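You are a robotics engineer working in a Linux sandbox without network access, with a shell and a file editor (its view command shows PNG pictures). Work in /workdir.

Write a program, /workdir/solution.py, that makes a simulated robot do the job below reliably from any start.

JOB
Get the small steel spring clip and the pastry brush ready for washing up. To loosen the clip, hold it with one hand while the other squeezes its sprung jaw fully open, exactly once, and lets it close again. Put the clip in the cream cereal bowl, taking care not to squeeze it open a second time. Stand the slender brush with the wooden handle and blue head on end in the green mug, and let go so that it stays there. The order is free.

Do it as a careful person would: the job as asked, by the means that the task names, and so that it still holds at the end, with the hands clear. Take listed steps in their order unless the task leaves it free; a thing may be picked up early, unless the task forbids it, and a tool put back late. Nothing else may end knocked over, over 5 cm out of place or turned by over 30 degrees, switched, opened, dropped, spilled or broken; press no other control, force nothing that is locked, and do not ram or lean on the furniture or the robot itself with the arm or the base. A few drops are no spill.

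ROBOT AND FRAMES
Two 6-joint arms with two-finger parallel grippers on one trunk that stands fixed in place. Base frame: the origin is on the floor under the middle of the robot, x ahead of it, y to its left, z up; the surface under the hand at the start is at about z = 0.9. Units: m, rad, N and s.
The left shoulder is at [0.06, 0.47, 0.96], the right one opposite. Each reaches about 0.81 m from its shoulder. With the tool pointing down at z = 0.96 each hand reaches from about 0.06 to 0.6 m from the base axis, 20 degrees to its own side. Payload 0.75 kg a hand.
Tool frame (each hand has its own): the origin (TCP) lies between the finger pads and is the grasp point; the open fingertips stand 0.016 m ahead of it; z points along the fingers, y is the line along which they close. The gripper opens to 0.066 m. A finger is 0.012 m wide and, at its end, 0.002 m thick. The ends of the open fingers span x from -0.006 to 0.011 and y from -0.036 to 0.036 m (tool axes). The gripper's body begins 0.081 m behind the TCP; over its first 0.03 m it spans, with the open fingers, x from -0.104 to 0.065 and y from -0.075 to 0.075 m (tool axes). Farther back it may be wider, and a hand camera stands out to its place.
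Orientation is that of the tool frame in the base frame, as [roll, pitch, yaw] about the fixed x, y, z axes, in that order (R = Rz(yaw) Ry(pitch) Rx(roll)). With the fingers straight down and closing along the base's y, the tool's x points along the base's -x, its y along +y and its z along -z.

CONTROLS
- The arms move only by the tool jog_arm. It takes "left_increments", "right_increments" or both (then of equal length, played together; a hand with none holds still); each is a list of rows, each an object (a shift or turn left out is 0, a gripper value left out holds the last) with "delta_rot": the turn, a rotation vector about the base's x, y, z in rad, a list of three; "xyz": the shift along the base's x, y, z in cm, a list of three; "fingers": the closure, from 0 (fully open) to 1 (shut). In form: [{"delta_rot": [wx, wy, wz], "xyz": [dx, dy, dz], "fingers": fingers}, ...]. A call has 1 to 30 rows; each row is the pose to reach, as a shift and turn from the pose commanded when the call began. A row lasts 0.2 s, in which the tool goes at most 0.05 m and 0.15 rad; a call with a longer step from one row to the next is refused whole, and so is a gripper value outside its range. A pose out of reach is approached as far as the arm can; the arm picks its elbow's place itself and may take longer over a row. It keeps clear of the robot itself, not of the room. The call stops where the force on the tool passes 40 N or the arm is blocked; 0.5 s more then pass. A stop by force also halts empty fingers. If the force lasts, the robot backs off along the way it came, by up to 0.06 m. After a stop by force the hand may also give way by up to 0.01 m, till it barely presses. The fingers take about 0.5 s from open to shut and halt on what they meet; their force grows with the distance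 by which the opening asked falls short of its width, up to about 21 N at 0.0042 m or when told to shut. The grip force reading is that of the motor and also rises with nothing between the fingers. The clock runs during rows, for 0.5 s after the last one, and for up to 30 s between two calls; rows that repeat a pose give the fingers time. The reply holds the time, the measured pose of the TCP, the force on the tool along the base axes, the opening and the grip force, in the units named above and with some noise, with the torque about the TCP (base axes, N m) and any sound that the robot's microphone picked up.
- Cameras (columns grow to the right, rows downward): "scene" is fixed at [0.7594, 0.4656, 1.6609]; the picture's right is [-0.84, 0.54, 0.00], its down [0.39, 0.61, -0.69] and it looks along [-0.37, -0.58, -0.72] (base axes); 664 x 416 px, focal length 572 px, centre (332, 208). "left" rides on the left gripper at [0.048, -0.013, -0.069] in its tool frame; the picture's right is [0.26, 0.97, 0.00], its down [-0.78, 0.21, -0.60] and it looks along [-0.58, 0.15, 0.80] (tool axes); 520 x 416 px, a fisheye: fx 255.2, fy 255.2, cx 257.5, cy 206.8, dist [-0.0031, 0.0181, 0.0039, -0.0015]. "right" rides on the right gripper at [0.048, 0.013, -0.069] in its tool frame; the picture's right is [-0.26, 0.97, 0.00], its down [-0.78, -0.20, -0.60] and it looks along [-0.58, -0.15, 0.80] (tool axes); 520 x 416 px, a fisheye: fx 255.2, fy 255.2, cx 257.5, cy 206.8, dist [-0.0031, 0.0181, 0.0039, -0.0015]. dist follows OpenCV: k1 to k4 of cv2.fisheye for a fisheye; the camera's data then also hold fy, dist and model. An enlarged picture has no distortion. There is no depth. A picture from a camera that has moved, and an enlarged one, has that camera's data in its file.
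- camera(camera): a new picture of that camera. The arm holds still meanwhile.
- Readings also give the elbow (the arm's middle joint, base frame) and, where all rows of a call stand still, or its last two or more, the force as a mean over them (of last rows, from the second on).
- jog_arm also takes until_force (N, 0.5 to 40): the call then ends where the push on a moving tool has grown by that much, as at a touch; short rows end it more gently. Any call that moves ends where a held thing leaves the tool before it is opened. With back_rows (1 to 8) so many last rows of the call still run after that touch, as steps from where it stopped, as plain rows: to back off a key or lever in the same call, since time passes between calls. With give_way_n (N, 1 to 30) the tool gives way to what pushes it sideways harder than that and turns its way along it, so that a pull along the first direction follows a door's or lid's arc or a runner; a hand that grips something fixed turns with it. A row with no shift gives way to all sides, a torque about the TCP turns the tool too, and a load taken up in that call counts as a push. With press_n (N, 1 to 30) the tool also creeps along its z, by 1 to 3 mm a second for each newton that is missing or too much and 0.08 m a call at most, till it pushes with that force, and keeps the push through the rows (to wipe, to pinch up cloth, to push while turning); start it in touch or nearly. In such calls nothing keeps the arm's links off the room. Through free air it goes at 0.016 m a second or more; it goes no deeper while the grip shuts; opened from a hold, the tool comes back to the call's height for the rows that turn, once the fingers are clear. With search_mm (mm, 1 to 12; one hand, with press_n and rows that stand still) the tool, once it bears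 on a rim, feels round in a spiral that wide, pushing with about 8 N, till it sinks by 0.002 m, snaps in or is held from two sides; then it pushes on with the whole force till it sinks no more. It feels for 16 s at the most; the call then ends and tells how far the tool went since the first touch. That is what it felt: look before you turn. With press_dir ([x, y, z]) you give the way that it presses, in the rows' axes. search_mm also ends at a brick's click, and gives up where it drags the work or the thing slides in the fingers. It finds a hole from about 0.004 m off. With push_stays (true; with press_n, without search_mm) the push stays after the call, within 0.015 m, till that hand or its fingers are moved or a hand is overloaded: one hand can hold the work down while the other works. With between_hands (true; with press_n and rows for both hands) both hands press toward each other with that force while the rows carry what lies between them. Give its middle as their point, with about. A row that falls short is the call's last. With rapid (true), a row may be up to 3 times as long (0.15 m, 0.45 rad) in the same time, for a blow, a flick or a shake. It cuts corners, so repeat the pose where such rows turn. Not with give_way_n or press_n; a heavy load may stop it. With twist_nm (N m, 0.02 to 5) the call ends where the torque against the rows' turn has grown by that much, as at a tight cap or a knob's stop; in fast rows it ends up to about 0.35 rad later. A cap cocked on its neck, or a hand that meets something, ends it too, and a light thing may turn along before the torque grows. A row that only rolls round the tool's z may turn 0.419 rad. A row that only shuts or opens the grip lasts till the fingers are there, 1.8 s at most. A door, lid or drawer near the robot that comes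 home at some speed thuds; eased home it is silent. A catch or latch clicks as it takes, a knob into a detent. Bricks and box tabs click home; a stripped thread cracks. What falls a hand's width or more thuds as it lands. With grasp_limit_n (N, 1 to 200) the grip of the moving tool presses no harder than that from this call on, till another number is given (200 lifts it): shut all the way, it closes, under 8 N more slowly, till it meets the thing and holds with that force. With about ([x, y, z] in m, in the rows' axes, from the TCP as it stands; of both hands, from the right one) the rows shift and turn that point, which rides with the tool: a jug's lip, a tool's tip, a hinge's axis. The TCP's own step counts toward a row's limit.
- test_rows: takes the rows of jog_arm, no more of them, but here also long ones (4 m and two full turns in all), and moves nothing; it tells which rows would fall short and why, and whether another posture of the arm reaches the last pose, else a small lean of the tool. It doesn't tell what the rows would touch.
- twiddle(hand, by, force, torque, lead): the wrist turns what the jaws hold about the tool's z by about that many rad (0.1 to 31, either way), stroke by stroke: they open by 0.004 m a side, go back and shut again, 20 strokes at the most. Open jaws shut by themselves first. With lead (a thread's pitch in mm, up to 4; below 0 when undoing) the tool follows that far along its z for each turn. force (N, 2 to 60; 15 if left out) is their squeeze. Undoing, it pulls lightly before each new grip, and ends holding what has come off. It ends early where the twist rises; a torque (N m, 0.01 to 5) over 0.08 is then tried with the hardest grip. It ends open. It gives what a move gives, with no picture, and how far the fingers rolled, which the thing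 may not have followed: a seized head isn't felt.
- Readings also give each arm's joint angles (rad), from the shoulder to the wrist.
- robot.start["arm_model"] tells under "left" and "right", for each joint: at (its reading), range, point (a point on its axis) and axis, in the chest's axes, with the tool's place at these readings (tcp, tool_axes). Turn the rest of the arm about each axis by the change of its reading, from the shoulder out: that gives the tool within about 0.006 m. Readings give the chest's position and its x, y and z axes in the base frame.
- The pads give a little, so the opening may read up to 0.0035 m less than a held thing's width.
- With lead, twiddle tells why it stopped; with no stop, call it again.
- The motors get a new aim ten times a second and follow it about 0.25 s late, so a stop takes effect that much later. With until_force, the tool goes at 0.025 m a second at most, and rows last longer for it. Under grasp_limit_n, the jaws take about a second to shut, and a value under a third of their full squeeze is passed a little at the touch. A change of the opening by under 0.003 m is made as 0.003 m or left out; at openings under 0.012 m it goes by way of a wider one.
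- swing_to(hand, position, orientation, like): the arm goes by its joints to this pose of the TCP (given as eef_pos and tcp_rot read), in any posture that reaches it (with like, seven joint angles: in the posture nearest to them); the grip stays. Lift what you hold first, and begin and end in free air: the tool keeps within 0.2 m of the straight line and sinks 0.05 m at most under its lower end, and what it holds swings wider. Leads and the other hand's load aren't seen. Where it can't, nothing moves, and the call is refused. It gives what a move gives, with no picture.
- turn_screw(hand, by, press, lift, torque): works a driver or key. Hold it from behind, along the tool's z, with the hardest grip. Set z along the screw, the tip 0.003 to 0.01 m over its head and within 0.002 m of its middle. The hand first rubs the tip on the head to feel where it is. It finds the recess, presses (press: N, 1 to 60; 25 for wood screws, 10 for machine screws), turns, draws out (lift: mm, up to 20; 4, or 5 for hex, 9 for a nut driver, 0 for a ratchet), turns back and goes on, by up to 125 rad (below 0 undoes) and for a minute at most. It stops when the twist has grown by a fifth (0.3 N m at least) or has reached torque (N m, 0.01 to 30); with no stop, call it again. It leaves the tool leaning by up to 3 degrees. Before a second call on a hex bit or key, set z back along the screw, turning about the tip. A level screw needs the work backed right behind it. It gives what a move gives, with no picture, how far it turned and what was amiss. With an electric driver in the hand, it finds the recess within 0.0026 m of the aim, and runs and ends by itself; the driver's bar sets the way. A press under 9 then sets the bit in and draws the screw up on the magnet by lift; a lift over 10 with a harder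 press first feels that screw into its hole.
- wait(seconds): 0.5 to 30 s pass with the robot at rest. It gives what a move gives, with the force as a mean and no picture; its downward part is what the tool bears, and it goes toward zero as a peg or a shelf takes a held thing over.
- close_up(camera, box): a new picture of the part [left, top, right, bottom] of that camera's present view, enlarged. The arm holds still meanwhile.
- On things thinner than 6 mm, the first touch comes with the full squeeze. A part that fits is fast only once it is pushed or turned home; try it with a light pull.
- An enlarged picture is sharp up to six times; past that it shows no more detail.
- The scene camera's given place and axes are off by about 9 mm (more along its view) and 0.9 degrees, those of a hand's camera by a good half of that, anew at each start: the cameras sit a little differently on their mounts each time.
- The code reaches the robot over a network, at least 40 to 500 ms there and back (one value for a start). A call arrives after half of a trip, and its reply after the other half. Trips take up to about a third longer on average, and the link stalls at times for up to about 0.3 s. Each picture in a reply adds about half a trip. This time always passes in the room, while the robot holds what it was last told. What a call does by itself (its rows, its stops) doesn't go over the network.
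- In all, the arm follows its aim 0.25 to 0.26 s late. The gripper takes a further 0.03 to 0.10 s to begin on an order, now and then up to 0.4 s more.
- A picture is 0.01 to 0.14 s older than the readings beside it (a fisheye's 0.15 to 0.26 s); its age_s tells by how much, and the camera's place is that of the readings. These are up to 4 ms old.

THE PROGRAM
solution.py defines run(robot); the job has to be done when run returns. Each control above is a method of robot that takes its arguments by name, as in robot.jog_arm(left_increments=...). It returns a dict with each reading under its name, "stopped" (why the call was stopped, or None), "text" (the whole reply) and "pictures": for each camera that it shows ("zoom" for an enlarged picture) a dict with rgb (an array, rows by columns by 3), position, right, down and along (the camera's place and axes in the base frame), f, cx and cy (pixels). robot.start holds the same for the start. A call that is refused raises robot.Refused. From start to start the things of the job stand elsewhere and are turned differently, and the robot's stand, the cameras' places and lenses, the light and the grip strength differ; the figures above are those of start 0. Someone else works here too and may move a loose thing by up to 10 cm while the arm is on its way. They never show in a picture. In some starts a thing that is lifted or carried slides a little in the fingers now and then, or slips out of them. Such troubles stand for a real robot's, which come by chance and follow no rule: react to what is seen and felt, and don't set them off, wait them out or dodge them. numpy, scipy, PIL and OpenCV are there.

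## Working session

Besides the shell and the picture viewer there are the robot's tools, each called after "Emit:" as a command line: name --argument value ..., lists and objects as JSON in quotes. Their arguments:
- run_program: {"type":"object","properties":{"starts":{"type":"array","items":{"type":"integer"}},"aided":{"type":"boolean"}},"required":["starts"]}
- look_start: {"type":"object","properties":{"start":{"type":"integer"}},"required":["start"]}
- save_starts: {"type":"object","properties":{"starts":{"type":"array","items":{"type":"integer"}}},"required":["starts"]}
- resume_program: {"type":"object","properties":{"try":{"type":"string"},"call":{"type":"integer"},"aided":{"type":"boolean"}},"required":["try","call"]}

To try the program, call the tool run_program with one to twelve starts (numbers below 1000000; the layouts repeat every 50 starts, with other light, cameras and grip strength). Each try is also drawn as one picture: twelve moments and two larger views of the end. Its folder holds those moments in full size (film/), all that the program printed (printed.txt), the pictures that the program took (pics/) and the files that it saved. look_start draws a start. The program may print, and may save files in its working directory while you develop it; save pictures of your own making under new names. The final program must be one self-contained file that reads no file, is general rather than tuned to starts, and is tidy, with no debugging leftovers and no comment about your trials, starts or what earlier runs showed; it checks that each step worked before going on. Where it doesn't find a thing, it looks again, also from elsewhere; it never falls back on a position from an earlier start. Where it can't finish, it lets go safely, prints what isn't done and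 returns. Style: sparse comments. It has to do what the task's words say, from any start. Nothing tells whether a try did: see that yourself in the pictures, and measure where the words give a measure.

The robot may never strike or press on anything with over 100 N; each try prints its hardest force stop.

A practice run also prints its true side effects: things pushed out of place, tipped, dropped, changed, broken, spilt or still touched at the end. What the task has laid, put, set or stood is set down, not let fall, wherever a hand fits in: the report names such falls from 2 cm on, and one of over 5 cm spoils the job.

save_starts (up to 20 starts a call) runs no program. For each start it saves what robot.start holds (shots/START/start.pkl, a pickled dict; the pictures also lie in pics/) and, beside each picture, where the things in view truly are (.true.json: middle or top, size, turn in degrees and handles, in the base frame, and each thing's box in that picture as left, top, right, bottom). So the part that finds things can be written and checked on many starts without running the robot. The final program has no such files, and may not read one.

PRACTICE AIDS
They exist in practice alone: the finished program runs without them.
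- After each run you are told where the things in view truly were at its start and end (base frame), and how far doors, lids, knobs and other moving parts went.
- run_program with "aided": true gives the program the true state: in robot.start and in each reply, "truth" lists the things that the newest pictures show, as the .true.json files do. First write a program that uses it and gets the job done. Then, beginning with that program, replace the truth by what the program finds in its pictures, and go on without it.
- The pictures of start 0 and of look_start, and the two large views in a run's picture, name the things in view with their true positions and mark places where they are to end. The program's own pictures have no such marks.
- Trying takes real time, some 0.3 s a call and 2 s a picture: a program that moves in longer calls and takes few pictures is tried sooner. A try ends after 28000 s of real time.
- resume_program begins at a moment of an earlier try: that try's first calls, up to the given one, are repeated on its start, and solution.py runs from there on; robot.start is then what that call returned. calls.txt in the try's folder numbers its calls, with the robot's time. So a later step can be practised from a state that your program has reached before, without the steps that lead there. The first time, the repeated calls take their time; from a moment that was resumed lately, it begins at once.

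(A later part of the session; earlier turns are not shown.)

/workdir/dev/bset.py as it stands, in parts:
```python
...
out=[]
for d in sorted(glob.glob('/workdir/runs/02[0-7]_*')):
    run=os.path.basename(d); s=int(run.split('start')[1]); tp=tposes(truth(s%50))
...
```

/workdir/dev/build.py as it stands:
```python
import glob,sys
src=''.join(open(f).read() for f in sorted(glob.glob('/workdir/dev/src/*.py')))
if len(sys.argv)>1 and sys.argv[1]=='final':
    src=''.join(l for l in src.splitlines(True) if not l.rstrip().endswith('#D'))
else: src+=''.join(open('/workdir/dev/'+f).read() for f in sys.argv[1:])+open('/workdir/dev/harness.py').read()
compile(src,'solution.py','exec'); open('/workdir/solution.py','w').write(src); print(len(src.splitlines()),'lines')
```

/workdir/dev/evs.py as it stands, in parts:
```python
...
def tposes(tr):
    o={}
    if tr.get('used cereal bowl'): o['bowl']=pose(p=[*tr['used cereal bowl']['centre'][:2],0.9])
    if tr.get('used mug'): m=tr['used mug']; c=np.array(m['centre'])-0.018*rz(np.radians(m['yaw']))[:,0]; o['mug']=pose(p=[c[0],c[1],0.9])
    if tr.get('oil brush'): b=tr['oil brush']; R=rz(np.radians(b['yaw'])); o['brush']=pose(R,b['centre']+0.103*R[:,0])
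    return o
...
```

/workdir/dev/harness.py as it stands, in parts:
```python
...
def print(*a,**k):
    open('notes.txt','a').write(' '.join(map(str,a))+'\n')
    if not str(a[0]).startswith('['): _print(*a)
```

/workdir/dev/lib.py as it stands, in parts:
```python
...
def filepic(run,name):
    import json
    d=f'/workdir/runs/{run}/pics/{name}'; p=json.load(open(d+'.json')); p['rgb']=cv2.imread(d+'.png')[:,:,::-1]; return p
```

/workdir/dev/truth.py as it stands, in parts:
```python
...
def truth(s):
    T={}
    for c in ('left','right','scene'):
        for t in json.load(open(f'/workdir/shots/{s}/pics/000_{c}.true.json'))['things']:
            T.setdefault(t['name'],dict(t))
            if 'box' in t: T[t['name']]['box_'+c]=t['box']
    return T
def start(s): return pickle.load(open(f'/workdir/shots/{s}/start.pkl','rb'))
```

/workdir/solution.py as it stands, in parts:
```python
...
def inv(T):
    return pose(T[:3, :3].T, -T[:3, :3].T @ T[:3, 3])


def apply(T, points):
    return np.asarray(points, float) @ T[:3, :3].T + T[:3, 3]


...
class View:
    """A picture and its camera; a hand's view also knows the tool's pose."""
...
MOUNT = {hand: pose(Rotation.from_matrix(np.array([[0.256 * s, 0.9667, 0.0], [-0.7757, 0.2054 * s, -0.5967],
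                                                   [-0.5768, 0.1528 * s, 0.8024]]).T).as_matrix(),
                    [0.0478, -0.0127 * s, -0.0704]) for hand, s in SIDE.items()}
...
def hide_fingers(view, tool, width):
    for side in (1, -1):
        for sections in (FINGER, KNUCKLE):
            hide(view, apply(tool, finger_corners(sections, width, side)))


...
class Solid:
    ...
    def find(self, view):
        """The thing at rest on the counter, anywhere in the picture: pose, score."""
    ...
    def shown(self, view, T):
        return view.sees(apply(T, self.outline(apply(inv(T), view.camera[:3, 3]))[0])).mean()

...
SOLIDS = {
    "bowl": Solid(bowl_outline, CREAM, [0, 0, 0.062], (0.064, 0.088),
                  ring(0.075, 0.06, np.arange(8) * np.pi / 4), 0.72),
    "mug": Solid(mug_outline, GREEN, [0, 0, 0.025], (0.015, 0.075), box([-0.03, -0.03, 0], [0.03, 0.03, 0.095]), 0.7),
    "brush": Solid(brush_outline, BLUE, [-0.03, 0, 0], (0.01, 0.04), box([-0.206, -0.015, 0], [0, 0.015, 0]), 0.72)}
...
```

```bash
cd /workdir/dev; export OMP_NUM_THREADS=1 OPENBLAS_NUM_THREADS=1; cmp ../solution.py final_026.py && echo same; cat > tb.py <<'E'
from evall import *
new=View.tints
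def old(self):
    if self._tints is None:
        logs = np.log(cv2.GaussianBlur(self.rgb.astype(np.float32), (0, 0), 0.7) + 10)
        mix = np.float32([[0.6, 0.8, -0.5], [-1.2, 1.5, -0.3], [-0.7, 0, 0.7], [1.2, -0.2, -1.0]])
        self._tints = logs @ mix.T / np.float32(0.2)
    return self._tints
rows=[]
for d in sorted(glob.glob('/workdir/runs/02[0-7]_*')):
    run=os.path.basename(d); s=int(run.split('start')[1]); P=tposes(truth(s%50))
    for c in ('scene','left','right'):
        try: p=filepic(run,'000_'+c)
        except Exception as e: continue
        burnt=np.mean(p['rgb'][...,0]>244)
        if burnt<0.01: continue
        for name in ('bowl','mug','brush'):
            if name not in P: continue
            so=SOLIDS[name]; m=so.bounds.mean(0); r=[]
            for f in (old,new):
                View.tints=f; v=View(p)
                if c!='scene':
                    v.tool=v.camera@inv(MOUNT[c]); hide_fingers(v,v.tool,0.0659)
                vis=so.shown(v,P[name])
                if vis<0.9: break
                T,sc=so.find(v); ok=T is not None and np.linalg.norm(apply(T,m)-apply(P[name],m))<0.08
                r.append(sc*(1 if ok else -1))
            if len(r)==2:
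                rows.append((name,c,*r))
                if abs(r[0]-r[1])>0.06: print(run,c,name,round(burnt,2),np.round(r,2),flush=True)
for name in ('bowl','mug','brush'):
    a=np.array([r[2:] for r in rows if r[0]==name]); print(name,len(a),a.mean(0),(a>0.72).sum(0))
E
timeout 560 python tb.py
```

```text
same
023_start3418 right brush 0.06 [0.81 0.9 ]
027_start7156 right brush 0.04 [0.72 0.93]
027_start7207 right brush 0.04 [0.74 0.87]
bowl 45 [0.93 0.93] [43 43]
mug 60 [0.92 0.92] [60 60]
brush 65 [0.94 0.95] [64 64]
```

```bash
cd /workdir/dev && python build.py final && awk 'length>120' ../solution.py; grep -n 'note(\|shot(\|TRUE\|truth' ../solution.py; cp ../solution.py final_028.py; diff final_026.py final_028.py
```

```text
1908 lines
253c253,255
<             logs = np.log(cv2.GaussianBlur(self.rgb.astype(np.float32), (0, 0), 0.7) + 10)
---
>             red, green, blue = cv2.split(self.rgb.astype(np.float32))
>             burnt = (1.75 * green - 0.75 * blue - red).clip(0) * ((red - 238) / 12).clip(0, 1)  # red beyond the range
>             logs = np.log(cv2.GaussianBlur(np.dstack([red, green - burnt, (blue - burnt).clip(0)]), (0, 0), 0.7) + 10)
```

Emit:
run_program --starts '[7361,7621,7673,7724,7775,7827,7878,7933,7984,8011,8065,8133]'

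```text
start 7361: the program ran to its end; ended at 280 s after 110 calls; force stops 0; side effects: none; picture: runs/028_start7361/film.png
truly, at the start (base frame, m): wire hanging clip middle [0.385, 0.158, 0.906], turned -134.0 degrees; clip jaw middle [0.367, 0.174, 0.925], turned to -20.0 degrees (shut -20.0, open 24.0); used cereal bowl middle [0.548, 0.152, 0.934], turned -55.0 degrees; oil brush middle [0.298, -0.134, 0.906], turned -176.0 degrees; mug top [0.487, -0.023, 0.907], turned -42.0 degrees; dial middle [0.565, -0.51, 0.948], turned to 0.0 degrees (shut 0.0, open 355.0); kitchen timer middle [0.565, -0.51, 0.917], turned -90.0 degrees; used mug middle [0.5, -0.035, 0.947], turned -42.0 degrees; used teaspoon middle [0.56, 0.31, 0.907], turned -10.0 degrees; burnt milk pan middle [0.565, -0.3, 0.949], turned -82.0 degrees; kettle lid middle [0.644, -0.697, 1.115], turned to -0.0 degrees (shut 0.0, open 82.0); cutlery unit drawer middle [0.498, 0.22, 0.777], slid to 0.0 (shut 0.0, open 0.565)
truly, at the end (base frame, m): wire hanging clip middle [0.552, 0.141, 0.92], turned -131.0 degrees; clip jaw middle [0.531, 0.158, 0.935], turned to -20.0 degrees (shut -20.0, open 24.0); used cereal bowl middle [0.548, 0.152, 0.934], turned -55.0 degrees; oil brush middle [0.497, 0.009, 1.002], turned -107.0 degrees; mug top [0.487, -0.023, 0.907], turned -42.0 degrees; dial middle [0.565, -0.51, 0.948], turned to 0.0 degrees (shut 0.0, open 355.0); kitchen timer middle [0.565, -0.51, 0.917], turned -90.0 degrees; burnt milk pan middle [0.565, -0.3, 0.949], turned -82.0 degrees; used teaspoon middle [0.56, 0.31, 0.907], turned -10.0 degrees; kettle lid middle [0.644, -0.697, 1.115], turned to -0.0 degrees (shut 0.0, open 82.0)
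truly, parts that move: clip jaw turns from -20 (shut) to 24 (open) degrees: -20 at the start, -20 to 24 on the way, -20 at the end; dial turns from 0 (shut) to 355 (open) degrees: 0 at the start, 0 to 0 on the way, 0 at the end; kettle lid turns from 0 (shut) to 82 (open) degrees: -0 at the start, -0 to -0 on the way, -0 at the end; cutlery unit drawer slides from 0 (shut) to 565 (open) mm: 0 at the start, 0 to 0 on the way, 0 at the end
Done.

start 7621: the program ran to its end; ended at 390 s after 152 calls; force stops 0; side effects: none; picture: runs/028_start7621/film.png
truly, at the start (base frame, m): wire hanging clip middle [0.421, 0.028, 0.906], turned -155.0 degrees; clip jaw middle [0.41, 0.05, 0.925], turned to -20.0 degrees (shut -20.0, open 24.0); used cereal bowl middle [0.58, 0.055, 0.934], turned 4.0 degrees; oil brush middle [0.259, -0.083, 0.906], turned -104.0 degrees; used mug middle [0.525, -0.116, 0.947], turned -77.0 degrees; burnt milk pan middle [0.565, -0.35, 0.949], turned -82.0 degrees; used teaspoon middle [0.56, 0.26, 0.907], turned -10.0 degrees; cutlery unit drawer middle [0.498, 0.17, 0.777], slid to 0.0 (shut 0.0, open 0.565)
truly, at the end (base frame, m): wire hanging clip middle [0.596, 0.072, 0.93], turned 40.0 degrees; clip jaw middle [0.576, 0.054, 0.914], turned to -20.0 degrees (shut -20.0, open 24.0); used cereal bowl middle [0.58, 0.055, 0.934], turned 4.0 degrees; oil brush middle [0.548, -0.084, 0.998], turned -150.0 degrees; mug top [0.521, -0.098, 0.907], turned -77.0 degrees; dial middle [0.565, -0.56, 0.948], turned to 0.0 degrees (shut 0.0, open 355.0); burnt milk pan middle [0.565, -0.35, 0.949], turned -82.0 degrees; kitchen timer middle [0.565, -0.56, 0.917], turned -90.0 degrees
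truly, parts that move: clip jaw turns from -20 (shut) to 24 (open) degrees: -20 at the start, -20 to 24 on the way, -20 at the end; cutlery unit drawer slides from 0 (shut) to 565 (open) mm: 0 at the start, 0 to 0 on the way, 0 at the end; dial turns from 0 (shut) to 355 (open) degrees: 0 at the start, 0 to 0 on the way, 0 at the end
Setback: the brush is not where it was.
Setback: the brush has left the right hand.
Setback: the right arm has no way to its next pose.
Done.

start 7673: the program ran to its end; ended at 375 s after 125 calls; force stops 0; side effects: none; picture: runs/028_start7673/film.png
truly, at the start (base frame, m): wire hanging clip middle [0.418, 0.158, 0.906], turned 38.0 degrees; clip jaw middle [0.434, 0.139, 0.925], turned to -20.0 degrees (shut -20.0, open 24.0); used cereal bowl middle [0.625, 0.027, 0.934], turned 105.0 degrees; oil brush middle [0.343, -0.126, 0.906], turned 135.0 degrees; used mug middle [0.535, -0.175, 0.947], turned 110.0 degrees; used teaspoon middle [0.56, 0.21, 0.907], turned -10.0 degrees; cutlery unit drawer middle [0.498, 0.12, 0.777], slid to 0.0 (shut 0.0, open 0.565); burnt milk pan middle [0.565, -0.4, 0.949], turned -82.0 degrees
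truly, at the end (base frame, m): wire hanging clip middle [0.622, 0.028, 0.941], turned 129.0 degrees; clip jaw middle [0.623, 0.025, 0.91], turned to -20.0 degrees (shut -20.0, open 24.0); used cereal bowl middle [0.625, 0.027, 0.934], turned 105.0 degrees; oil brush middle [0.57, -0.183, 0.997], turned -164.0 degrees; mug top [0.541, -0.192, 0.907], turned 110.0 degrees; burnt milk pan middle [0.565, -0.4, 0.949], turned -82.0 degrees; dial middle [0.565, -0.61, 0.948], turned to 0.0 degrees (shut 0.0, open 355.0); kitchen timer middle [0.565, -0.61, 0.917], turned -90.0 degrees; used mug middle [0.535, -0.175, 0.947], turned 110.0 degrees
truly, parts that move: clip jaw turns from -20 (shut) to 24 (open) degrees: -20 at the start, -20 to 24 on the way, -20 at the end; cutlery unit drawer slides from 0 (shut) to 565 (open) mm: 0 at the start, 0 to 0 on the way, 0 at the end; dial turns from 0 (shut) to 355 (open) degrees: 0 at the start, 0 to 0 on the way, 0 at the end
Setback: the right arm has no way to its next pose.
Done.

start 7724: the program ran to its end; ended at 307 s after 110 calls; force stops 0; side effects: none; picture: runs/028_start7724/film.png
truly, at the start (base frame, m): wire hanging clip middle [0.322, 0.201, 0.906], turned 123.0 degrees; clip jaw middle [0.342, 0.215, 0.925], turned to -20.0 degrees (shut -20.0, open 24.0); used cereal bowl middle [0.55, 0.115, 0.934], turned 72.0 degrees; oil brush middle [0.321, -0.083, 0.906], turned 71.0 degrees; dial middle [0.565, -0.56, 0.948], turned to 0.0 degrees (shut 0.0, open 355.0); kitchen timer middle [0.565, -0.56, 0.917], turned -90.0 degrees; burnt milk pan middle [0.565, -0.35, 0.949], turned -82.0 degrees; used mug middle [0.513, -0.086, 0.947], turned 69.0 degrees; used teaspoon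 middle [0.56, 0.26, 0.907], turned -10.0 degrees; kettle lid middle [0.644, -0.747, 1.115], turned to -0.0 degrees (shut 0.0, open 82.0)
truly, at the end (base frame, m): wire hanging clip middle [0.56, 0.116, 0.919], turned -67.0 degrees; clip jaw middle [0.536, 0.105, 0.935], turned to -20.0 degrees (shut -20.0, open 24.0); used cereal bowl middle [0.55, 0.115, 0.934], turned 72.0 degrees; oil brush middle [0.535, -0.084, 1.005], turned -147.0 degrees; mug top [0.507, -0.103, 0.907], turned 69.0 degrees; dial middle [0.565, -0.56, 0.948], turned to 0.0 degrees (shut 0.0, open 355.0); kitchen timer middle [0.565, -0.56, 0.917], turned -90.0 degrees; burnt milk pan middle [0.565, -0.35, 0.949], turned -82.0 degrees
truly, parts that move: clip jaw turns from -20 (shut) to 24 (open) degrees: -20 at the start, -20 to 24 on the way, -20 at the end; dial turns from 0 (shut) to 355 (open) degrees: 0 at the start, 0 to 0 on the way, 0 at the end; kettle lid turns from 0 (shut) to 82 (open) degrees: -0 at the start, -0 to -0 on the way, -0 at the end; cutlery unit drawer slides from 0 (shut) to 565 (open) mm: 0 at the start, 0 to 0 on the way, 0 at the end
Done.

start 7775: the program ran to its end; ended at 364 s after 141 calls; force stops 1, the hardest at 40 N; side effects: none; picture: runs/028_start7775/film.png
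truly, at the start (base frame, m): wire hanging clip middle [0.341, 0.175, 0.906], turned 69.0 degrees; clip jaw middle [0.364, 0.167, 0.925], turned to -20.0 degrees (shut -20.0, open 24.0); used cereal bowl middle [0.629, 0.089, 0.934], turned -164.0 degrees; oil brush middle [0.389, -0.11, 0.906], turned 14.0 degrees; mug top [0.584, -0.107, 0.907], turned -88.0 degrees; used mug middle [0.585, -0.125, 0.947], turned -88.0 degrees
truly, at the end (base frame, m): wire hanging clip middle [0.643, 0.09, 0.926], turned 150.0 degrees; clip jaw middle [0.616, 0.1, 0.915], turned to -20.0 degrees (shut -20.0, open 24.0); used cereal bowl middle [0.629, 0.089, 0.934], turned -164.0 degrees; oil brush middle [0.613, -0.09, 1.003], turned -151.0 degrees; mug top [0.584, -0.107, 0.907], turned -88.0 degrees; dial middle [0.615, -0.56, 0.948], turned to 0.0 degrees (shut 0.0, open 355.0); burnt milk pan middle [0.615, -0.35, 0.949], turned -82.0 degrees; kitchen timer middle [0.615, -0.56, 0.917], turned -90.0 degrees
truly, parts that move: clip jaw turns from -20 (shut) to 24 (open) degrees: -20 at the start, -20 to 24 on the way, -20 at the end; dial turns from 0 (shut) to 355 (open) degrees: 0 at the start, 0 to 0 on the way, 0 at the end; cutlery unit drawer slides from 0 (shut) to 565 (open) mm: 0 at the start, 0 to 0 on the way, 0 at the end
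Done.

start 7827: the program ran to its end; ended at 355 s after 129 calls; force stops 0; side effects: none; picture: runs/028_start7827/film.png
truly, at the start (base frame, m): wire hanging clip middle [0.494, 0.092, 0.906], turned -140.0 degrees; clip jaw middle [0.478, 0.11, 0.925], turned to -20.0 degrees (shut -20.0, open 24.0); used cereal bowl middle [0.623, 0.182, 0.934], turned 82.0 degrees; oil brush middle [0.306, 0.052, 0.906], turned 135.0 degrees; used mug middle [0.511, -0.068, 0.947], turned 2.0 degrees; used teaspoon middle [0.56, 0.31, 0.907], turned -10.0 degrees; burnt milk pan middle [0.565, -0.3, 0.949], turned -82.0 degrees; cutlery unit drawer middle [0.498, 0.22, 0.777], slid to 0.0 (shut 0.0, open 0.565)
truly, at the end (base frame, m): wire hanging clip middle [0.629, 0.175, 0.919], turned -124.0 degrees; clip jaw middle [0.607, 0.189, 0.935], turned to -20.0 degrees (shut -20.0, open 24.0); used cereal bowl middle [0.623, 0.182, 0.934], turned 82.0 degrees; oil brush middle [0.526, -0.062, 1.005], turned -166.0 degrees; mug top [0.493, -0.069, 0.907], turned 2.0 degrees; dial middle [0.565, -0.51, 0.948], turned to 0.0 degrees (shut 0.0, open 355.0); kitchen timer middle [0.565, -0.51, 0.917], turned -90.0 degrees; burnt milk pan middle [0.565, -0.3, 0.949], turned -82.0 degrees; used teaspoon middle [0.56, 0.31, 0.907], turned -10.0 degrees; kettle lid middle [0.644, -0.697, 1.115], turned to -0.0 degrees (shut 0.0, open 82.0)
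truly, parts that move: clip jaw turns from -20 (shut) to 24 (open) degrees: -20 at the start, -20 to 24 on the way, -20 at the end; cutlery unit drawer slides from 0 (shut) to 565 (open) mm: 0 at the start, 0 to 0 on the way, 0 at the end; dial turns from 0 (shut) to 355 (open) degrees: 0 at the start, 0 to 0 on the way, 0 at the end; kettle lid turns from 0 (shut) to 82 (open) degrees: -0 at the start, -0 to -0 on the way, -0 at the end
Setback: the brush lies otherwise than expected.
Done.

start 7878: the program ran to its end; ended at 311 s after 122 calls; force stops 0; side effects: none; picture: runs/028_start7878/film.png
truly, at the start (base frame, m): wire hanging clip middle [0.405, 0.246, 0.906], turned 47.0 degrees; clip jaw middle [0.423, 0.23, 0.925], turned to -20.0 degrees (shut -20.0, open 24.0); used cereal bowl middle [0.624, 0.111, 0.934], turned -139.0 degrees; oil brush middle [0.3, -0.026, 0.906], turned -100.0 degrees; dial middle [0.565, -0.51, 0.948], turned to 0.0 degrees (shut 0.0, open 355.0); kitchen timer middle [0.565, -0.51, 0.917], turned -90.0 degrees; used teaspoon middle [0.56, 0.31, 0.907], turned -10.0 degrees; burnt milk pan middle [0.565, -0.3, 0.949], turned -82.0 degrees; kettle lid middle [0.644, -0.697, 1.115], turned to -0.0 degrees (shut 0.0, open 82.0); cutlery unit drawer middle [0.498, 0.22, 0.777], slid to 0.0 (shut 0.0, open 0.565)
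truly, at the end (base frame, m): wire hanging clip middle [0.634, 0.121, 0.926], turned -164.0 degrees; clip jaw middle [0.608, 0.108, 0.915], turned to -20.0 degrees (shut -20.0, open 24.0); used cereal bowl middle [0.624, 0.111, 0.934], turned -139.0 degrees; oil brush middle [0.567, -0.051, 0.997], turned -115.0 degrees; mug top [0.554, -0.079, 0.907], turned 180.0 degrees; dial middle [0.565, -0.51, 0.948], turned to 0.0 degrees (shut 0.0, open 355.0); kitchen timer middle [0.565, -0.51, 0.917], turned -90.0 degrees; burnt milk pan middle [0.565, -0.3, 0.949], turned -82.0 degrees; used teaspoon middle [0.56, 0.31, 0.907], turned -10.0 degrees; kettle lid middle [0.644, -0.697, 1.115], turned to -0.0 degrees (shut 0.0, open 82.0)
truly, parts that move: clip jaw turns from -20 (shut) to 24 (open) degrees: -20 at the start, -20 to 24 on the way, -20 at the end; dial turns from 0 (shut) to 355 (open) degrees: 0 at the start, 0 to 0 on the way, 0 at the end; kettle lid turns from 0 (shut) to 82 (open) degrees: -0 at the start, -0 to -0 on the way, -0 at the end; cutlery unit drawer slides from 0 (shut) to 565 (open) mm: 0 at the start, 0 to 0 on the way, 0 at the end
Done.

start 7933: the program ran to its end; ended at 293 s after 109 calls; force stops 0; side effects: none; picture: runs/028_start7933/film.png
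truly, at the start (base frame, m): wire hanging clip middle [0.434, 0.126, 0.906], turned -115.0 degrees; clip jaw middle [0.412, 0.135, 0.925], turned to -20.0 degrees (shut -20.0, open 24.0); used cereal bowl middle [0.635, 0.013, 0.934], turned 51.0 degrees; oil brush middle [0.348, -0.264, 0.906], turned -145.0 degrees; used mug middle [0.53, -0.182, 0.947], turned 167.0 degrees; used teaspoon middle [0.56, 0.16, 0.907], turned -10.0 degrees; cutlery unit drawer middle [0.498, 0.07, 0.777], slid to 0.0 (shut 0.0, open 0.565)
truly, at the end (base frame, m): wire hanging clip middle [0.644, 0.005, 0.925], turned 97.0 degrees; clip jaw middle [0.635, 0.033, 0.915], turned to -20.0 degrees (shut -20.0, open 24.0); used cereal bowl middle [0.635, 0.013, 0.934], turned 51.0 degrees; oil brush middle [0.58, -0.193, 1.004], turned 168.0 degrees; mug top [0.547, -0.186, 0.907], turned 167.0 degrees; burnt milk pan middle [0.565, -0.45, 0.949], turned -82.0 degrees; dial middle [0.565, -0.66, 0.948], turned to 0.0 degrees (shut 0.0, open 355.0); kitchen timer middle [0.565, -0.66, 0.917], turned -90.0 degrees; used mug middle [0.53, -0.182, 0.947], turned 167.0 degrees
truly, parts that move: clip jaw turns from -20 (shut) to 24 (open) degrees: -20 at the start, -20 to 24 on the way, -20 at the end; cutlery unit drawer slides from 0 (shut) to 565 (open) mm: 0 at the start, 0 to 0 on the way, 0 at the end; dial turns from 0 (shut) to 355 (open) degrees: 0 at the start, 0 to 0 on the way, 0 at the end
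Done.

start 7984: the program ran to its end; ended at 320 s after 110 calls; force stops 0; side effects: none; picture: runs/028_start7984/film.png
truly, at the start (base frame, m): wire hanging clip middle [0.443, 0.115, 0.906], turned -117.0 degrees; clip jaw middle [0.421, 0.126, 0.925], turned to -20.0 degrees (shut -20.0, open 24.0); used cereal bowl middle [0.619, 0.102, 0.934], turned 33.0 degrees; oil brush middle [0.317, 0.002, 0.906], turned 126.0 degrees; mug top [0.54, -0.09, 0.907], turned -143.0 degrees; used mug middle [0.526, -0.101, 0.947], turned -143.0 degrees; used teaspoon middle [0.56, 0.26, 0.907], turned -10.0 degrees; burnt milk pan middle [0.565, -0.35, 0.949], turned -82.0 degrees; cutlery unit drawer middle [0.498, 0.17, 0.777], slid to 0.0 (shut 0.0, open 0.565)
truly, at the end (base frame, m): wire hanging clip middle [0.63, 0.091, 0.922], turned -132.0 degrees; clip jaw middle [0.609, 0.11, 0.936], turned to -20.0 degrees (shut -20.0, open 24.0); used cereal bowl middle [0.619, 0.102, 0.934], turned 33.0 degrees; oil brush middle [0.563, -0.065, 1.006], turned -140.0 degrees; mug top [0.54, -0.09, 0.907], turned -143.0 degrees; dial middle [0.565, -0.56, 0.948], turned to 0.0 degrees (shut 0.0, open 355.0); kitchen timer middle [0.565, -0.56, 0.917], turned -90.0 degrees; burnt milk pan middle [0.565, -0.35, 0.949], turned -82.0 degrees
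truly, parts that move: clip jaw turns from -20 (shut) to 24 (open) degrees: -20 at the start, -20 to 24 on the way, -20 at the end; cutlery unit drawer slides from 0 (shut) to 565 (open) mm: 0 at the start, 0 to 0 on the way, 0 at the end; dial turns from 0 (shut) to 355 (open) degrees: 0 at the start, 0 to 0 on the way, 0 at the end
Done.

start 8011: the program ran to its end; ended at 406 s after 152 calls; force stops 0; side effects: none; picture: runs/028_start8011/film.png
truly, at the start (base frame, m): wire hanging clip middle [0.385, 0.158, 0.906], turned -134.0 degrees; clip jaw middle [0.367, 0.174, 0.925], turned to -20.0 degrees (shut -20.0, open 24.0); used cereal bowl middle [0.548, 0.152, 0.934], turned -55.0 degrees; oil brush middle [0.298, -0.134, 0.906], turned -176.0 degrees; mug top [0.487, -0.023, 0.907], turned -42.0 degrees; dial middle [0.565, -0.51, 0.948], turned to 0.0 degrees (shut 0.0, open 355.0); used mug middle [0.5, -0.035, 0.947], turned -42.0 degrees; kitchen timer middle [0.565, -0.51, 0.917], turned -90.0 degrees; used teaspoon middle [0.56, 0.31, 0.907], turned -10.0 degrees; burnt milk pan middle [0.565, -0.3, 0.949], turned -82.0 degrees; kettle lid middle [0.644, -0.697, 1.115], turned to -0.0 degrees (shut 0.0, open 82.0); cutlery unit drawer middle [0.498, 0.22, 0.777], slid to 0.0 (shut 0.0, open 0.565)
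truly, at the end (base frame, m): wire hanging clip middle [0.544, 0.142, 0.919], turned 146.0 degrees; clip jaw middle [0.559, 0.164, 0.935], turned to -20.0 degrees (shut -20.0, open 24.0); used cereal bowl middle [0.548, 0.152, 0.934], turned -55.0 degrees; oil brush middle [0.512, 0.0, 1.006], turned -135.0 degrees; mug top [0.487, -0.023, 0.907], turned -42.0 degrees; dial middle [0.565, -0.51, 0.948], turned to 0.0 degrees (shut 0.0, open 355.0); kitchen timer middle [0.565, -0.51, 0.917], turned -90.0 degrees; burnt milk pan middle [0.565, -0.3, 0.949], turned -82.0 degrees; used teaspoon middle [0.56, 0.31, 0.907], turned -10.0 degrees; kettle lid middle [0.644, -0.697, 1.115], turned to -0.0 degrees (shut 0.0, open 82.0)
truly, parts that move: clip jaw turns from -20 (shut) to 24 (open) degrees: -20 at the start, -20 to 24 on the way, -20 at the end; dial turns from 0 (shut) to 355 (open) degrees: 0 at the start, 0 to 0 on the way, 0 at the end; kettle lid turns from 0 (shut) to 82 (open) degrees: -0 at the start, -0 to -0 on the way, -0 at the end; cutlery unit drawer slides from 0 (shut) to 565 (open) mm: 0 at the start, 0 to 0 on the way, 0 at the end
Setback: the clip has slid in the fingers.
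Done.

start 8065: the program ran to its end; ended at 458 s after 163 calls; force stops 0; side effects: none; picture: runs/028_start8065/film.png
truly, at the start (base frame, m): wire hanging clip middle [0.52, 0.064, 0.906], turned -135.0 degrees; clip jaw middle [0.502, 0.08, 0.925], turned to -20.0 degrees (shut -20.0, open 24.0); used cereal bowl middle [0.618, 0.09, 0.934], turned -100.0 degrees; oil brush middle [0.411, -0.103, 0.906], turned -67.0 degrees; used mug middle [0.58, -0.136, 0.947], turned 0.0 degrees; used teaspoon middle [0.61, 0.26, 0.907], turned -10.0 degrees; cutlery unit drawer middle [0.548, 0.17, 0.777], slid to 0.0 (shut 0.0, open 0.565)
truly, at the end (base frame, m): wire hanging clip middle [0.611, 0.077, 0.925], turned -88.0 degrees; clip jaw middle [0.608, 0.106, 0.914], turned to -20.0 degrees (shut -20.0, open 24.0); used cereal bowl middle [0.617, 0.086, 0.934], turned -106.0 degrees; oil brush middle [0.579, -0.107, 1.006], turned -122.0 degrees; mug top [0.562, -0.136, 0.907], turned 0.0 degrees; dial middle [0.615, -0.56, 0.948], turned to 0.0 degrees (shut 0.0, open 355.0); kitchen timer middle [0.615, -0.56, 0.917], turned -90.0 degrees; burnt milk pan middle [0.615, -0.35, 0.949], turned -82.0 degrees
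truly, parts that move: clip jaw turns from -20 (shut) to 24 (open) degrees: -20 at the start, -20 to 24 on the way, -20 at the end; cutlery unit drawer slides from 0 (shut) to 565 (open) mm: 0 at the start, 0 to 0 on the way, 0 at the end; dial turns from 0 (shut) to 355 (open) degrees: 0 at the start, 0 to 0 on the way, 0 at the end; soap pump slides from 0 (shut) to 11 (open) mm: -0 at the start, -0 to -0 on the way, -0 at the end
Done.

start 8133: the program ran to its end; ended at 297 s after 108 calls; force stops 0; side effects: none; picture: runs/028_start8133/film.png
truly, at the start (base frame, m): wire hanging clip middle [0.434, 0.126, 0.906], turned -115.0 degrees; clip jaw middle [0.412, 0.135, 0.925], turned to -20.0 degrees (shut -20.0, open 24.0); used cereal bowl middle [0.635, 0.013, 0.934], turned 51.0 degrees; oil brush middle [0.348, -0.264, 0.906], turned -145.0 degrees; mug top [0.547, -0.186, 0.907], turned 167.0 degrees; used mug middle [0.53, -0.182, 0.947], turned 167.0 degrees
truly, at the end (base frame, m): wire hanging clip middle [0.66, 0.022, 0.931], turned 12.0 degrees; clip jaw middle [0.636, 0.017, 0.914], turned to -20.0 degrees (shut -20.0, open 24.0); used cereal bowl middle [0.635, 0.013, 0.934], turned 51.0 degrees; oil brush middle [0.577, -0.19, 0.997], turned 172.0 degrees; mug top [0.547, -0.186, 0.907], turned 167.0 degrees; burnt milk pan middle [0.565, -0.45, 0.949], turned -82.0 degrees; dial middle [0.565, -0.66, 0.948], turned to 0.0 degrees (shut 0.0, open 355.0); kitchen timer middle [0.565, -0.66, 0.917], turned -90.0 degrees; used mug middle [0.53, -0.182, 0.947], turned 167.0 degrees
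truly, parts that move: clip jaw turns from -20 (shut) to 24 (open) degrees: -20 at the start, -20 to 24 on the way, -20 at the end; dial turns from 0 (shut) to 355 (open) degrees: 0 at the start, 0 to 0 on the way, 0 at the end; cutlery unit drawer slides from 0 (shut) to 565 (open) mm: 0 at the start, 0 to 0 on the way, 0 at the end
Done.
```

```bash
cd /workdir/dev; cat ends.py; cat mon.py; python ends.py 028; ls ../runs/028_start7775; grep -n -i 'stop' ../runs/028_start7775/calls.txt | cut -c1-260
```

```text
import sys,glob,cv2,numpy as np
ims=[]
for d in sorted(glob.glob('/workdir/runs/%s_*'%sys.argv[1])):
    f=sorted(glob.glob(d+'/film/*.png'))[-1]
    im=cv2.imread(f); im=cv2.resize(im,(520,326),interpolation=cv2.INTER_AREA)
    cv2.putText(im,d.split('start')[-1],(5,22),0,0.7,(0,255,255),2); ims.append(im)
while len(ims)%3: ims.append(ims[0]*0)
cv2.imwrite('ends.png',np.vstack([np.hstack(ims[i:i+3]) for i in range(0,len(ims),3)]))
from lib import *
import os
run,a,b=sys.argv[1],int(sys.argv[2]),int(sys.argv[3])
ims=[]
for f in sorted(glob.glob(f'/workdir/runs/*{run}/pics/*.png')):
    n=os.path.basename(f)[:-4]
    if a<=int(n[:3])<=b:
        im=gam(cv2.imread(f)); im=cv2.resize(im,(400,320),interpolation=cv2.INTER_AREA); cv2.putText(im,n,(5,22),0,0.7,(0,255,255),2); ims.append(im)
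ims=ims[:16]
while len(ims)%4: ims.append(ims[0]*0)
cv2.imwrite('v.png',np.vstack([np.hstack(ims[i:i+4]) for i in range(0,len(ims),4)]))
calls.txt
film
film.png
pics
printed.txt
solution.py
```

View /workdir/runs/028_start7775/film.png

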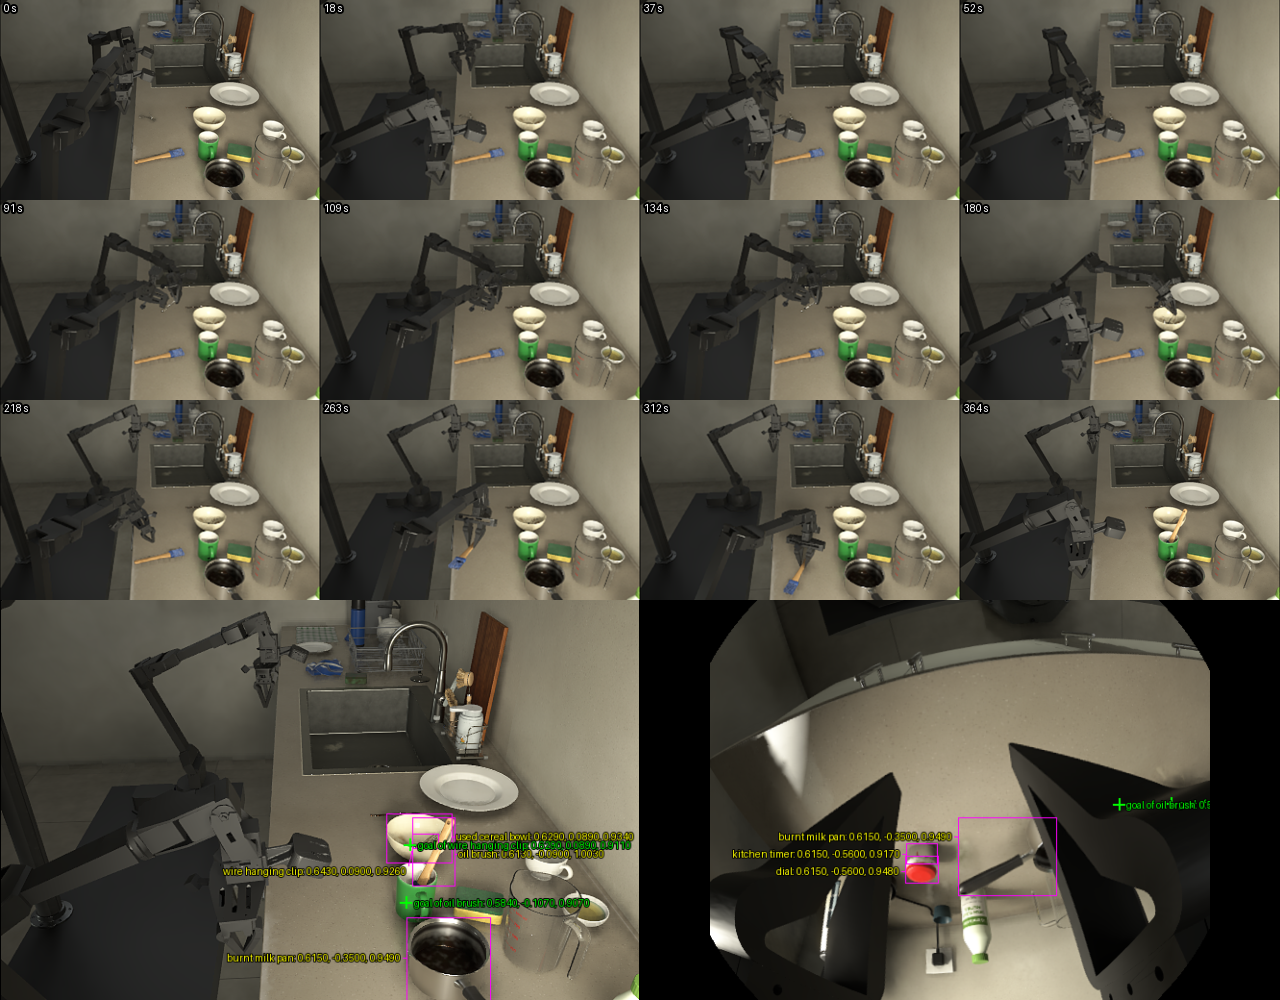

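View /workdir/dev/ends.png

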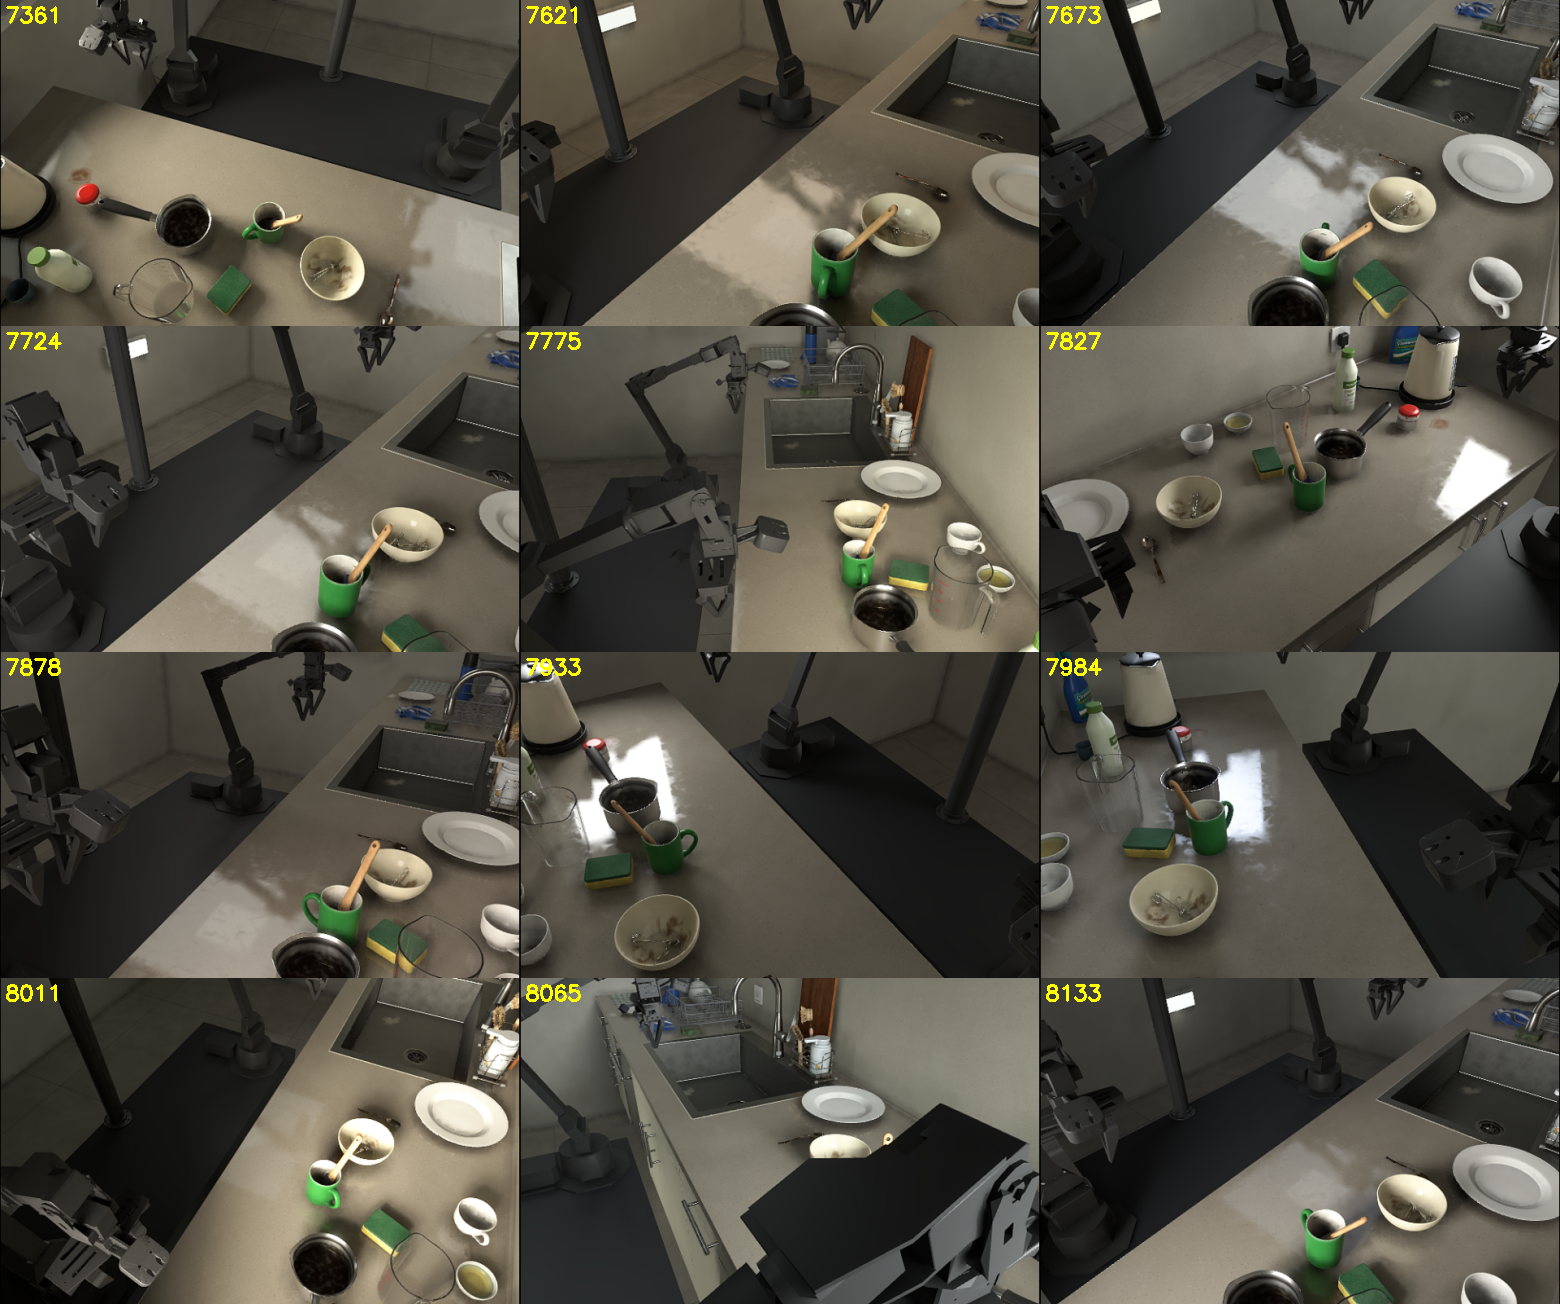

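```bash
cd /workdir/dev; cut -c1-130 ../runs/028_start7775/calls.txt | sed -n '1,145p' | awk '{printf "%s | ", $0} NR%2==0{print ""}' | cut -c1-220; cat ../runs/028_start7775/printed.txt; grep -n "def touch_down" -A 36 src/d_arm.py; grep -n 'stopped' -B6 -A8 src/d_arm.py | head -90
```

```text
1 2.9 s camera | 2 7.3 s jog_arm | 
3 10.6 s jog_arm | 4 10.7 s camera | 
5 13.9 s jog_arm | 6 18.3 s jog_arm | 
7 18.4 s camera | 8 18.9 s camera | 
9 19.4 s close_up | 10 21.8 s close_up | 
11 31.9 s jog_arm | 12 32.1 s camera | 
13 32.8 s close_up | 14 37.4 s jog_arm | 
15 39.0 s jog_arm | 16 42.2 s jog_arm | 
17 42.3 s close_up | 18 46.4 s jog_arm | 
19 46.6 s close_up | 20 50.0 s jog_arm | 
21 51.7 s jog_arm | 22 53.3 s jog_arm | 
23 54.3 s jog_arm | 24 55.9 s jog_arm | 
25 59.9 s jog_arm | 26 61.5 s jog_arm | 
27 61.6 s close_up | 28 76.1 s jog_arm | 
29 79.7 s jog_arm | 30 79.8 s close_up | 
31 90.5 s jog_arm | 32 90.6 s close_up | 
33 94.6 s jog_arm | 34 96.4 s jog_arm | 
35 98.6 s jog_arm | 36 100.5 s jog_arm | 
37 102.2 s jog_arm | 38 103.8 s jog_arm | 
39 103.9 s close_up | 40 109.1 s jog_arm | 
41 109.2 s close_up | 42 114.1 s jog_arm | 
43 117.2 s jog_arm | 44 117.3 s close_up | 
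45 120.3 s jog_arm | 46 122.1 s jog_arm | 
47 122.2 s close_up | 48 125.0 s jog_arm | 
49 127.7 s jog_arm | 50 130.8 s jog_arm | 
51 133.8 s jog_arm | 52 138.3 s jog_arm | 
53 138.4 s close_up | 54 155.8 s jog_arm | 
55 156.0 s camera | 56 156.2 s close_up | 
57 164.3 s jog_arm | 58 167.1 s jog_arm | 
59 169.0 s jog_arm | 60 169.1 s camera | 
61 169.3 s close_up | 62 179.9 s jog_arm | 
63 181.9 s jog_arm | 64 186.2 s jog_arm | 
65 189.5 s jog_arm | 66 191.7 s jog_arm | 
67 191.9 s camera | 68 192.1 s close_up | 
69 206.6 s jog_arm | 70 213.3 s jog_arm | 
71 214.1 s jog_arm | 72 217.0 s jog_arm | 
73 217.1 s camera | 74 217.7 s camera | 
75 219.7 s jog_arm | 76 221.3 s jog_arm | 
77 224.5 s jog_arm | 78 224.6 s camera | 
79 227.1 s jog_arm | 80 227.2 s camera | 
81 229.2 s jog_arm | 82 230.8 s jog_arm | 
83 232.4 s jog_arm | 84 233.5 s jog_arm | 
85 234.5 s jog_arm | 86 236.1 s jog_arm | 
87 240.4 s jog_arm | 88 240.5 s camera | 
89 262.6 s jog_arm | 90 263.4 s jog_arm | 
91 267.7 s jog_arm | 92 269.5 s jog_arm | 
93 271.1 s jog_arm | 94 272.1 s jog_arm | 
95 274.5 s jog_arm | 96 278.8 s jog_arm | 
97 288.2 s jog_arm | 98 290.5 s jog_arm | 
99 290.6 s camera | 100 291.3 s camera | 
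101 293.3 s jog_arm | 102 294.9 s jog_arm | 
103 297.7 s jog_arm | 104 299.6 s jog_arm | 
105 299.6 s camera | 106 302.1 s jog_arm | 
107 303.8 s jog_arm | 108 305.4 s jog_arm | 
109 305.5 s camera | 110 307.7 s jog_arm | 
111 309.4 s jog_arm | 112 310.4 s jog_arm | 
113 312.1 s jog_arm | 114 315.5 s jog_arm | 
115 315.6 s camera | 116 324.0 s jog_arm | 
117 328.9 s jog_arm | 118 329.0 s camera | 
119 329.6 s camera | 120 329.9 s close_up | 
121 330.1 s close_up | 122 331.0 s close_up | 
123 331.2 s close_up | 124 334.2 s jog_arm | 
125 336.2 s jog_arm | 126 336.3 s camera | 
127 336.6 s close_up | 128 336.9 s close_up | 
129 338.2 s close_up | 130 338.5 s close_up | 
131 340.6 s jog_arm | 132 344.4 s jog_arm | 
133 344.6 s camera | 134 347.1 s jog_arm | 
135 350.4 s jog_arm | 136 354.3 s jog_arm | 
137 354.4 s close_up | 138 354.6 s close_up | 
139 357.8 s close_up | 140 358.0 s close_up | 
141 363.6 s jog_arm | 
Done.
142:    def touch_down(self, T):
143-        """Sinks through this pose until the counter holds the hand up, and takes the pressure off."""
144-        held_up = 0.0
145-        for depth in (0.002, 0.005, 0.008, 0.011):
146-            aim = shifted(T, -depth * UP)
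147-            self.go(aim, 0.25)
148-            self.lag = self.lag + self.q - self.kin.inverse(aim, -0.35)
149-            held_up = max(0.0, held_up + (self.tool - aim)[2, 3])
150-            if held_up > 0.0025:
151-                break
152-        self.send([(self.q + self.lag - 0.55 * self.way * self.play, None)] * 2)
153-
154-    def set_width(self, width, rows=1):
155-        for _ in range(3):
156-            widths = [*np.linspace(self.width, width, rows + 1)[1:], width, width, width]
157-            if "force" not in (self.send([(self.command, w) for w in widths]) or ""):
158-                break
159-
160-    def release(self, width):
161-        self.load = None
162-        for _ in range(3):
163-            if self.width < width - 0.004:
164-                self.set_width(width, 4)
165-
166-    def calibrate(self, picture):
167-        if self.mount_match < 0.85 and self.width > 0.06:
168-            mount, match = fit_mount(View(picture), self.hand, self.width)
169-            if match > self.mount_match:
170-                self.mount, self.mount_match = mount, match
171-
172-    def window(self):
173-        """A view in the tool frame that tells what is left to see past the fingers, open or with their load."""
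174-        view = View(self.robot.start["pictures"][self.hand])
175-        view.camera = self.mount
176-        hide_fingers(view, np.eye(4), self.width if self.load else OPENING)
177-        if self.load:
178-            hide(view, apply(self.grip, BODIES[self.load][:, :3]), 12)
35-        parts = [placed(T, hand_spheres(round(width or self.width, 3))), np.c_[links, np.full(len(links), 0.04)]]
36-        if self.load and width is None:
37-            parts.append(placed(T @ self.grip, BODIES[self.load]))
38-        return np.concatenate(parts)
39-
40-    def follow(self, path, speed=1.0, widths=None):
41:        """Goes through joint waypoints, leading each joint by its friction. Returns why it stopped, if it did."""
42-        rows, start, last, aim = [], self.q, self.q, self.command
43-        middle, lead = self.lag - self.way * self.play / 2, self.command - self.q
44-        for k, q in enumerate(path):
45-            lead = np.clip(lead + 12 * (q - last), np.minimum(lead, middle - self.play / 2),
46-                           np.maximum(lead, middle + self.play / 2))
47-            fine = [self.kin.forward(aim + s * (q + lead - aim)) for s in np.linspace(0, 1, 7)]
48-            steps = np.array([gap(a, b) for a, b in zip(fine, fine[1:])]) / [0.04, 0.135]
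49-            shares = np.linspace(0, 1, int(6 * steps.max() / speed) + 2)
50-            if k == len(path) - 1:
51-                shares = np.r_[shares[:-1], 1 - shares[1] * np.array([0.45, 0.15, 0, 0, 0])]
52-            rows += [(aim + s * (q + lead - aim), widths and widths[k]) for s in shares[1:]]
53-            last, aim = q, q + lead
54:        stopped = None
55:        while rows and not stopped:
56:            stopped, rows = self.send(rows[:30]), rows[30:]
57-        turned = np.ptp([start, *path], axis=0) > np.abs(last - start) + 0.004
58-        self.learn_friction(np.where(turned, 0.0, self.q - start))
59-        self.way = np.where(turned, np.sign(lead - middle), self.way)
60-        self.lag = np.where(turned, self.command - self.q + middle - lead + self.way * self.play / 2, self.lag)
61:        if stopped:
62-            self.lag, self.way = np.zeros(6), np.zeros(6)
63:        return stopped
64-
65-    def learn_friction(self, moved):
66-        lag, way = self.command - self.q, np.sign(moved) * (np.abs(moved) > 0.0025)
67-        swallowed = (self.lag - lag) * self.way
68-        if np.abs(moved).max() < 0.12 and lag.any():
69-            self.play = np.where(way * self.way < 0, 0.75 * self.play + 0.22 * swallowed, self.play)
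70-            self.play = np.where((way == 0) & (swallowed > self.play), 1.05 * swallowed, self.play)
71-            self.play = np.clip(self.play, 0.5 * PLAY, PLAY * [2.5, 1.6, 2, 1.3, 1.3, 1.3])
--
82-                row["fingers"] = float(np.clip(1 - width / OPENING, 0, 1))
83-            increments.append(row)
84-        reply = self.robot.jog_arm(**{self.hand + "_increments": increments})
85-        self.read(reply)
86-        self.other.read(reply)
87-        self.command = rows[-1][0]
88:        if reply["stopped"]:
89-            self.command, self.lag, self.way = self.q.copy(), np.zeros(6), np.zeros(6)
90:        return reply["stopped"]
91-
92-    def line(self, A, B, spare=0.0, step=0.02):
93-        """Joint waypoints along a straight line, or None."""
94-        count = int(max(np.array(gap(A, B)) / [step, 4 * step])) + 1
95-        path = [self.kin.inverse(A, -0.35)]
96-        for k in range(count):
97-            q = self.kin.inverse(between(A, B, (k + 1) / count), spare)
98-            if q is None or (path[-1] is not None and np.abs(q - path[-1]).max() > 0.9):
--
108-    def move(self, plan, speed, insist=False):
109-        """Follows the path that plan() gives. Goes on after a stop if told to, or if the load only stirred."""
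110-        for _ in range(5):
111-            path = plan()
112-            if path is None:
113-                raise Setback("the %s arm has no way to its next pose" % self.hand)
114:            stopped = self.follow(path, speed)
115-            self.check_load()
116:            if not stopped:
117-                return
118:            if not insist and "held thing" not in stopped:
119-                break
120-            speed *= 0.7
121:        raise Setback("the %s arm was stopped: %s" % (self.hand, stopped))
122-
123-    def go(self, T, speed=0.4, within=1.0, trims=3, insist=False):
124-        """Moves along a straight line and trims what is left."""
125-        resting = self.other.tool
126-        for _ in range(1 + trims):
127-            self.move(lambda: self.line(self.tool, T, -0.3), speed, insist)
128-            if not insist and gap(self.other.tool, resting)[0] > 0.006:
129-                raise Setback("the hands touch each other")
```

```bash
cd /workdir; cmp solution.py dev/final_028.py && echo "final saved"; cat > solution.py <<'E'
def run(robot):
    print(robot.start.get("stopped"))
    print(robot.start.get("text"))
E
```

```text
final saved
```

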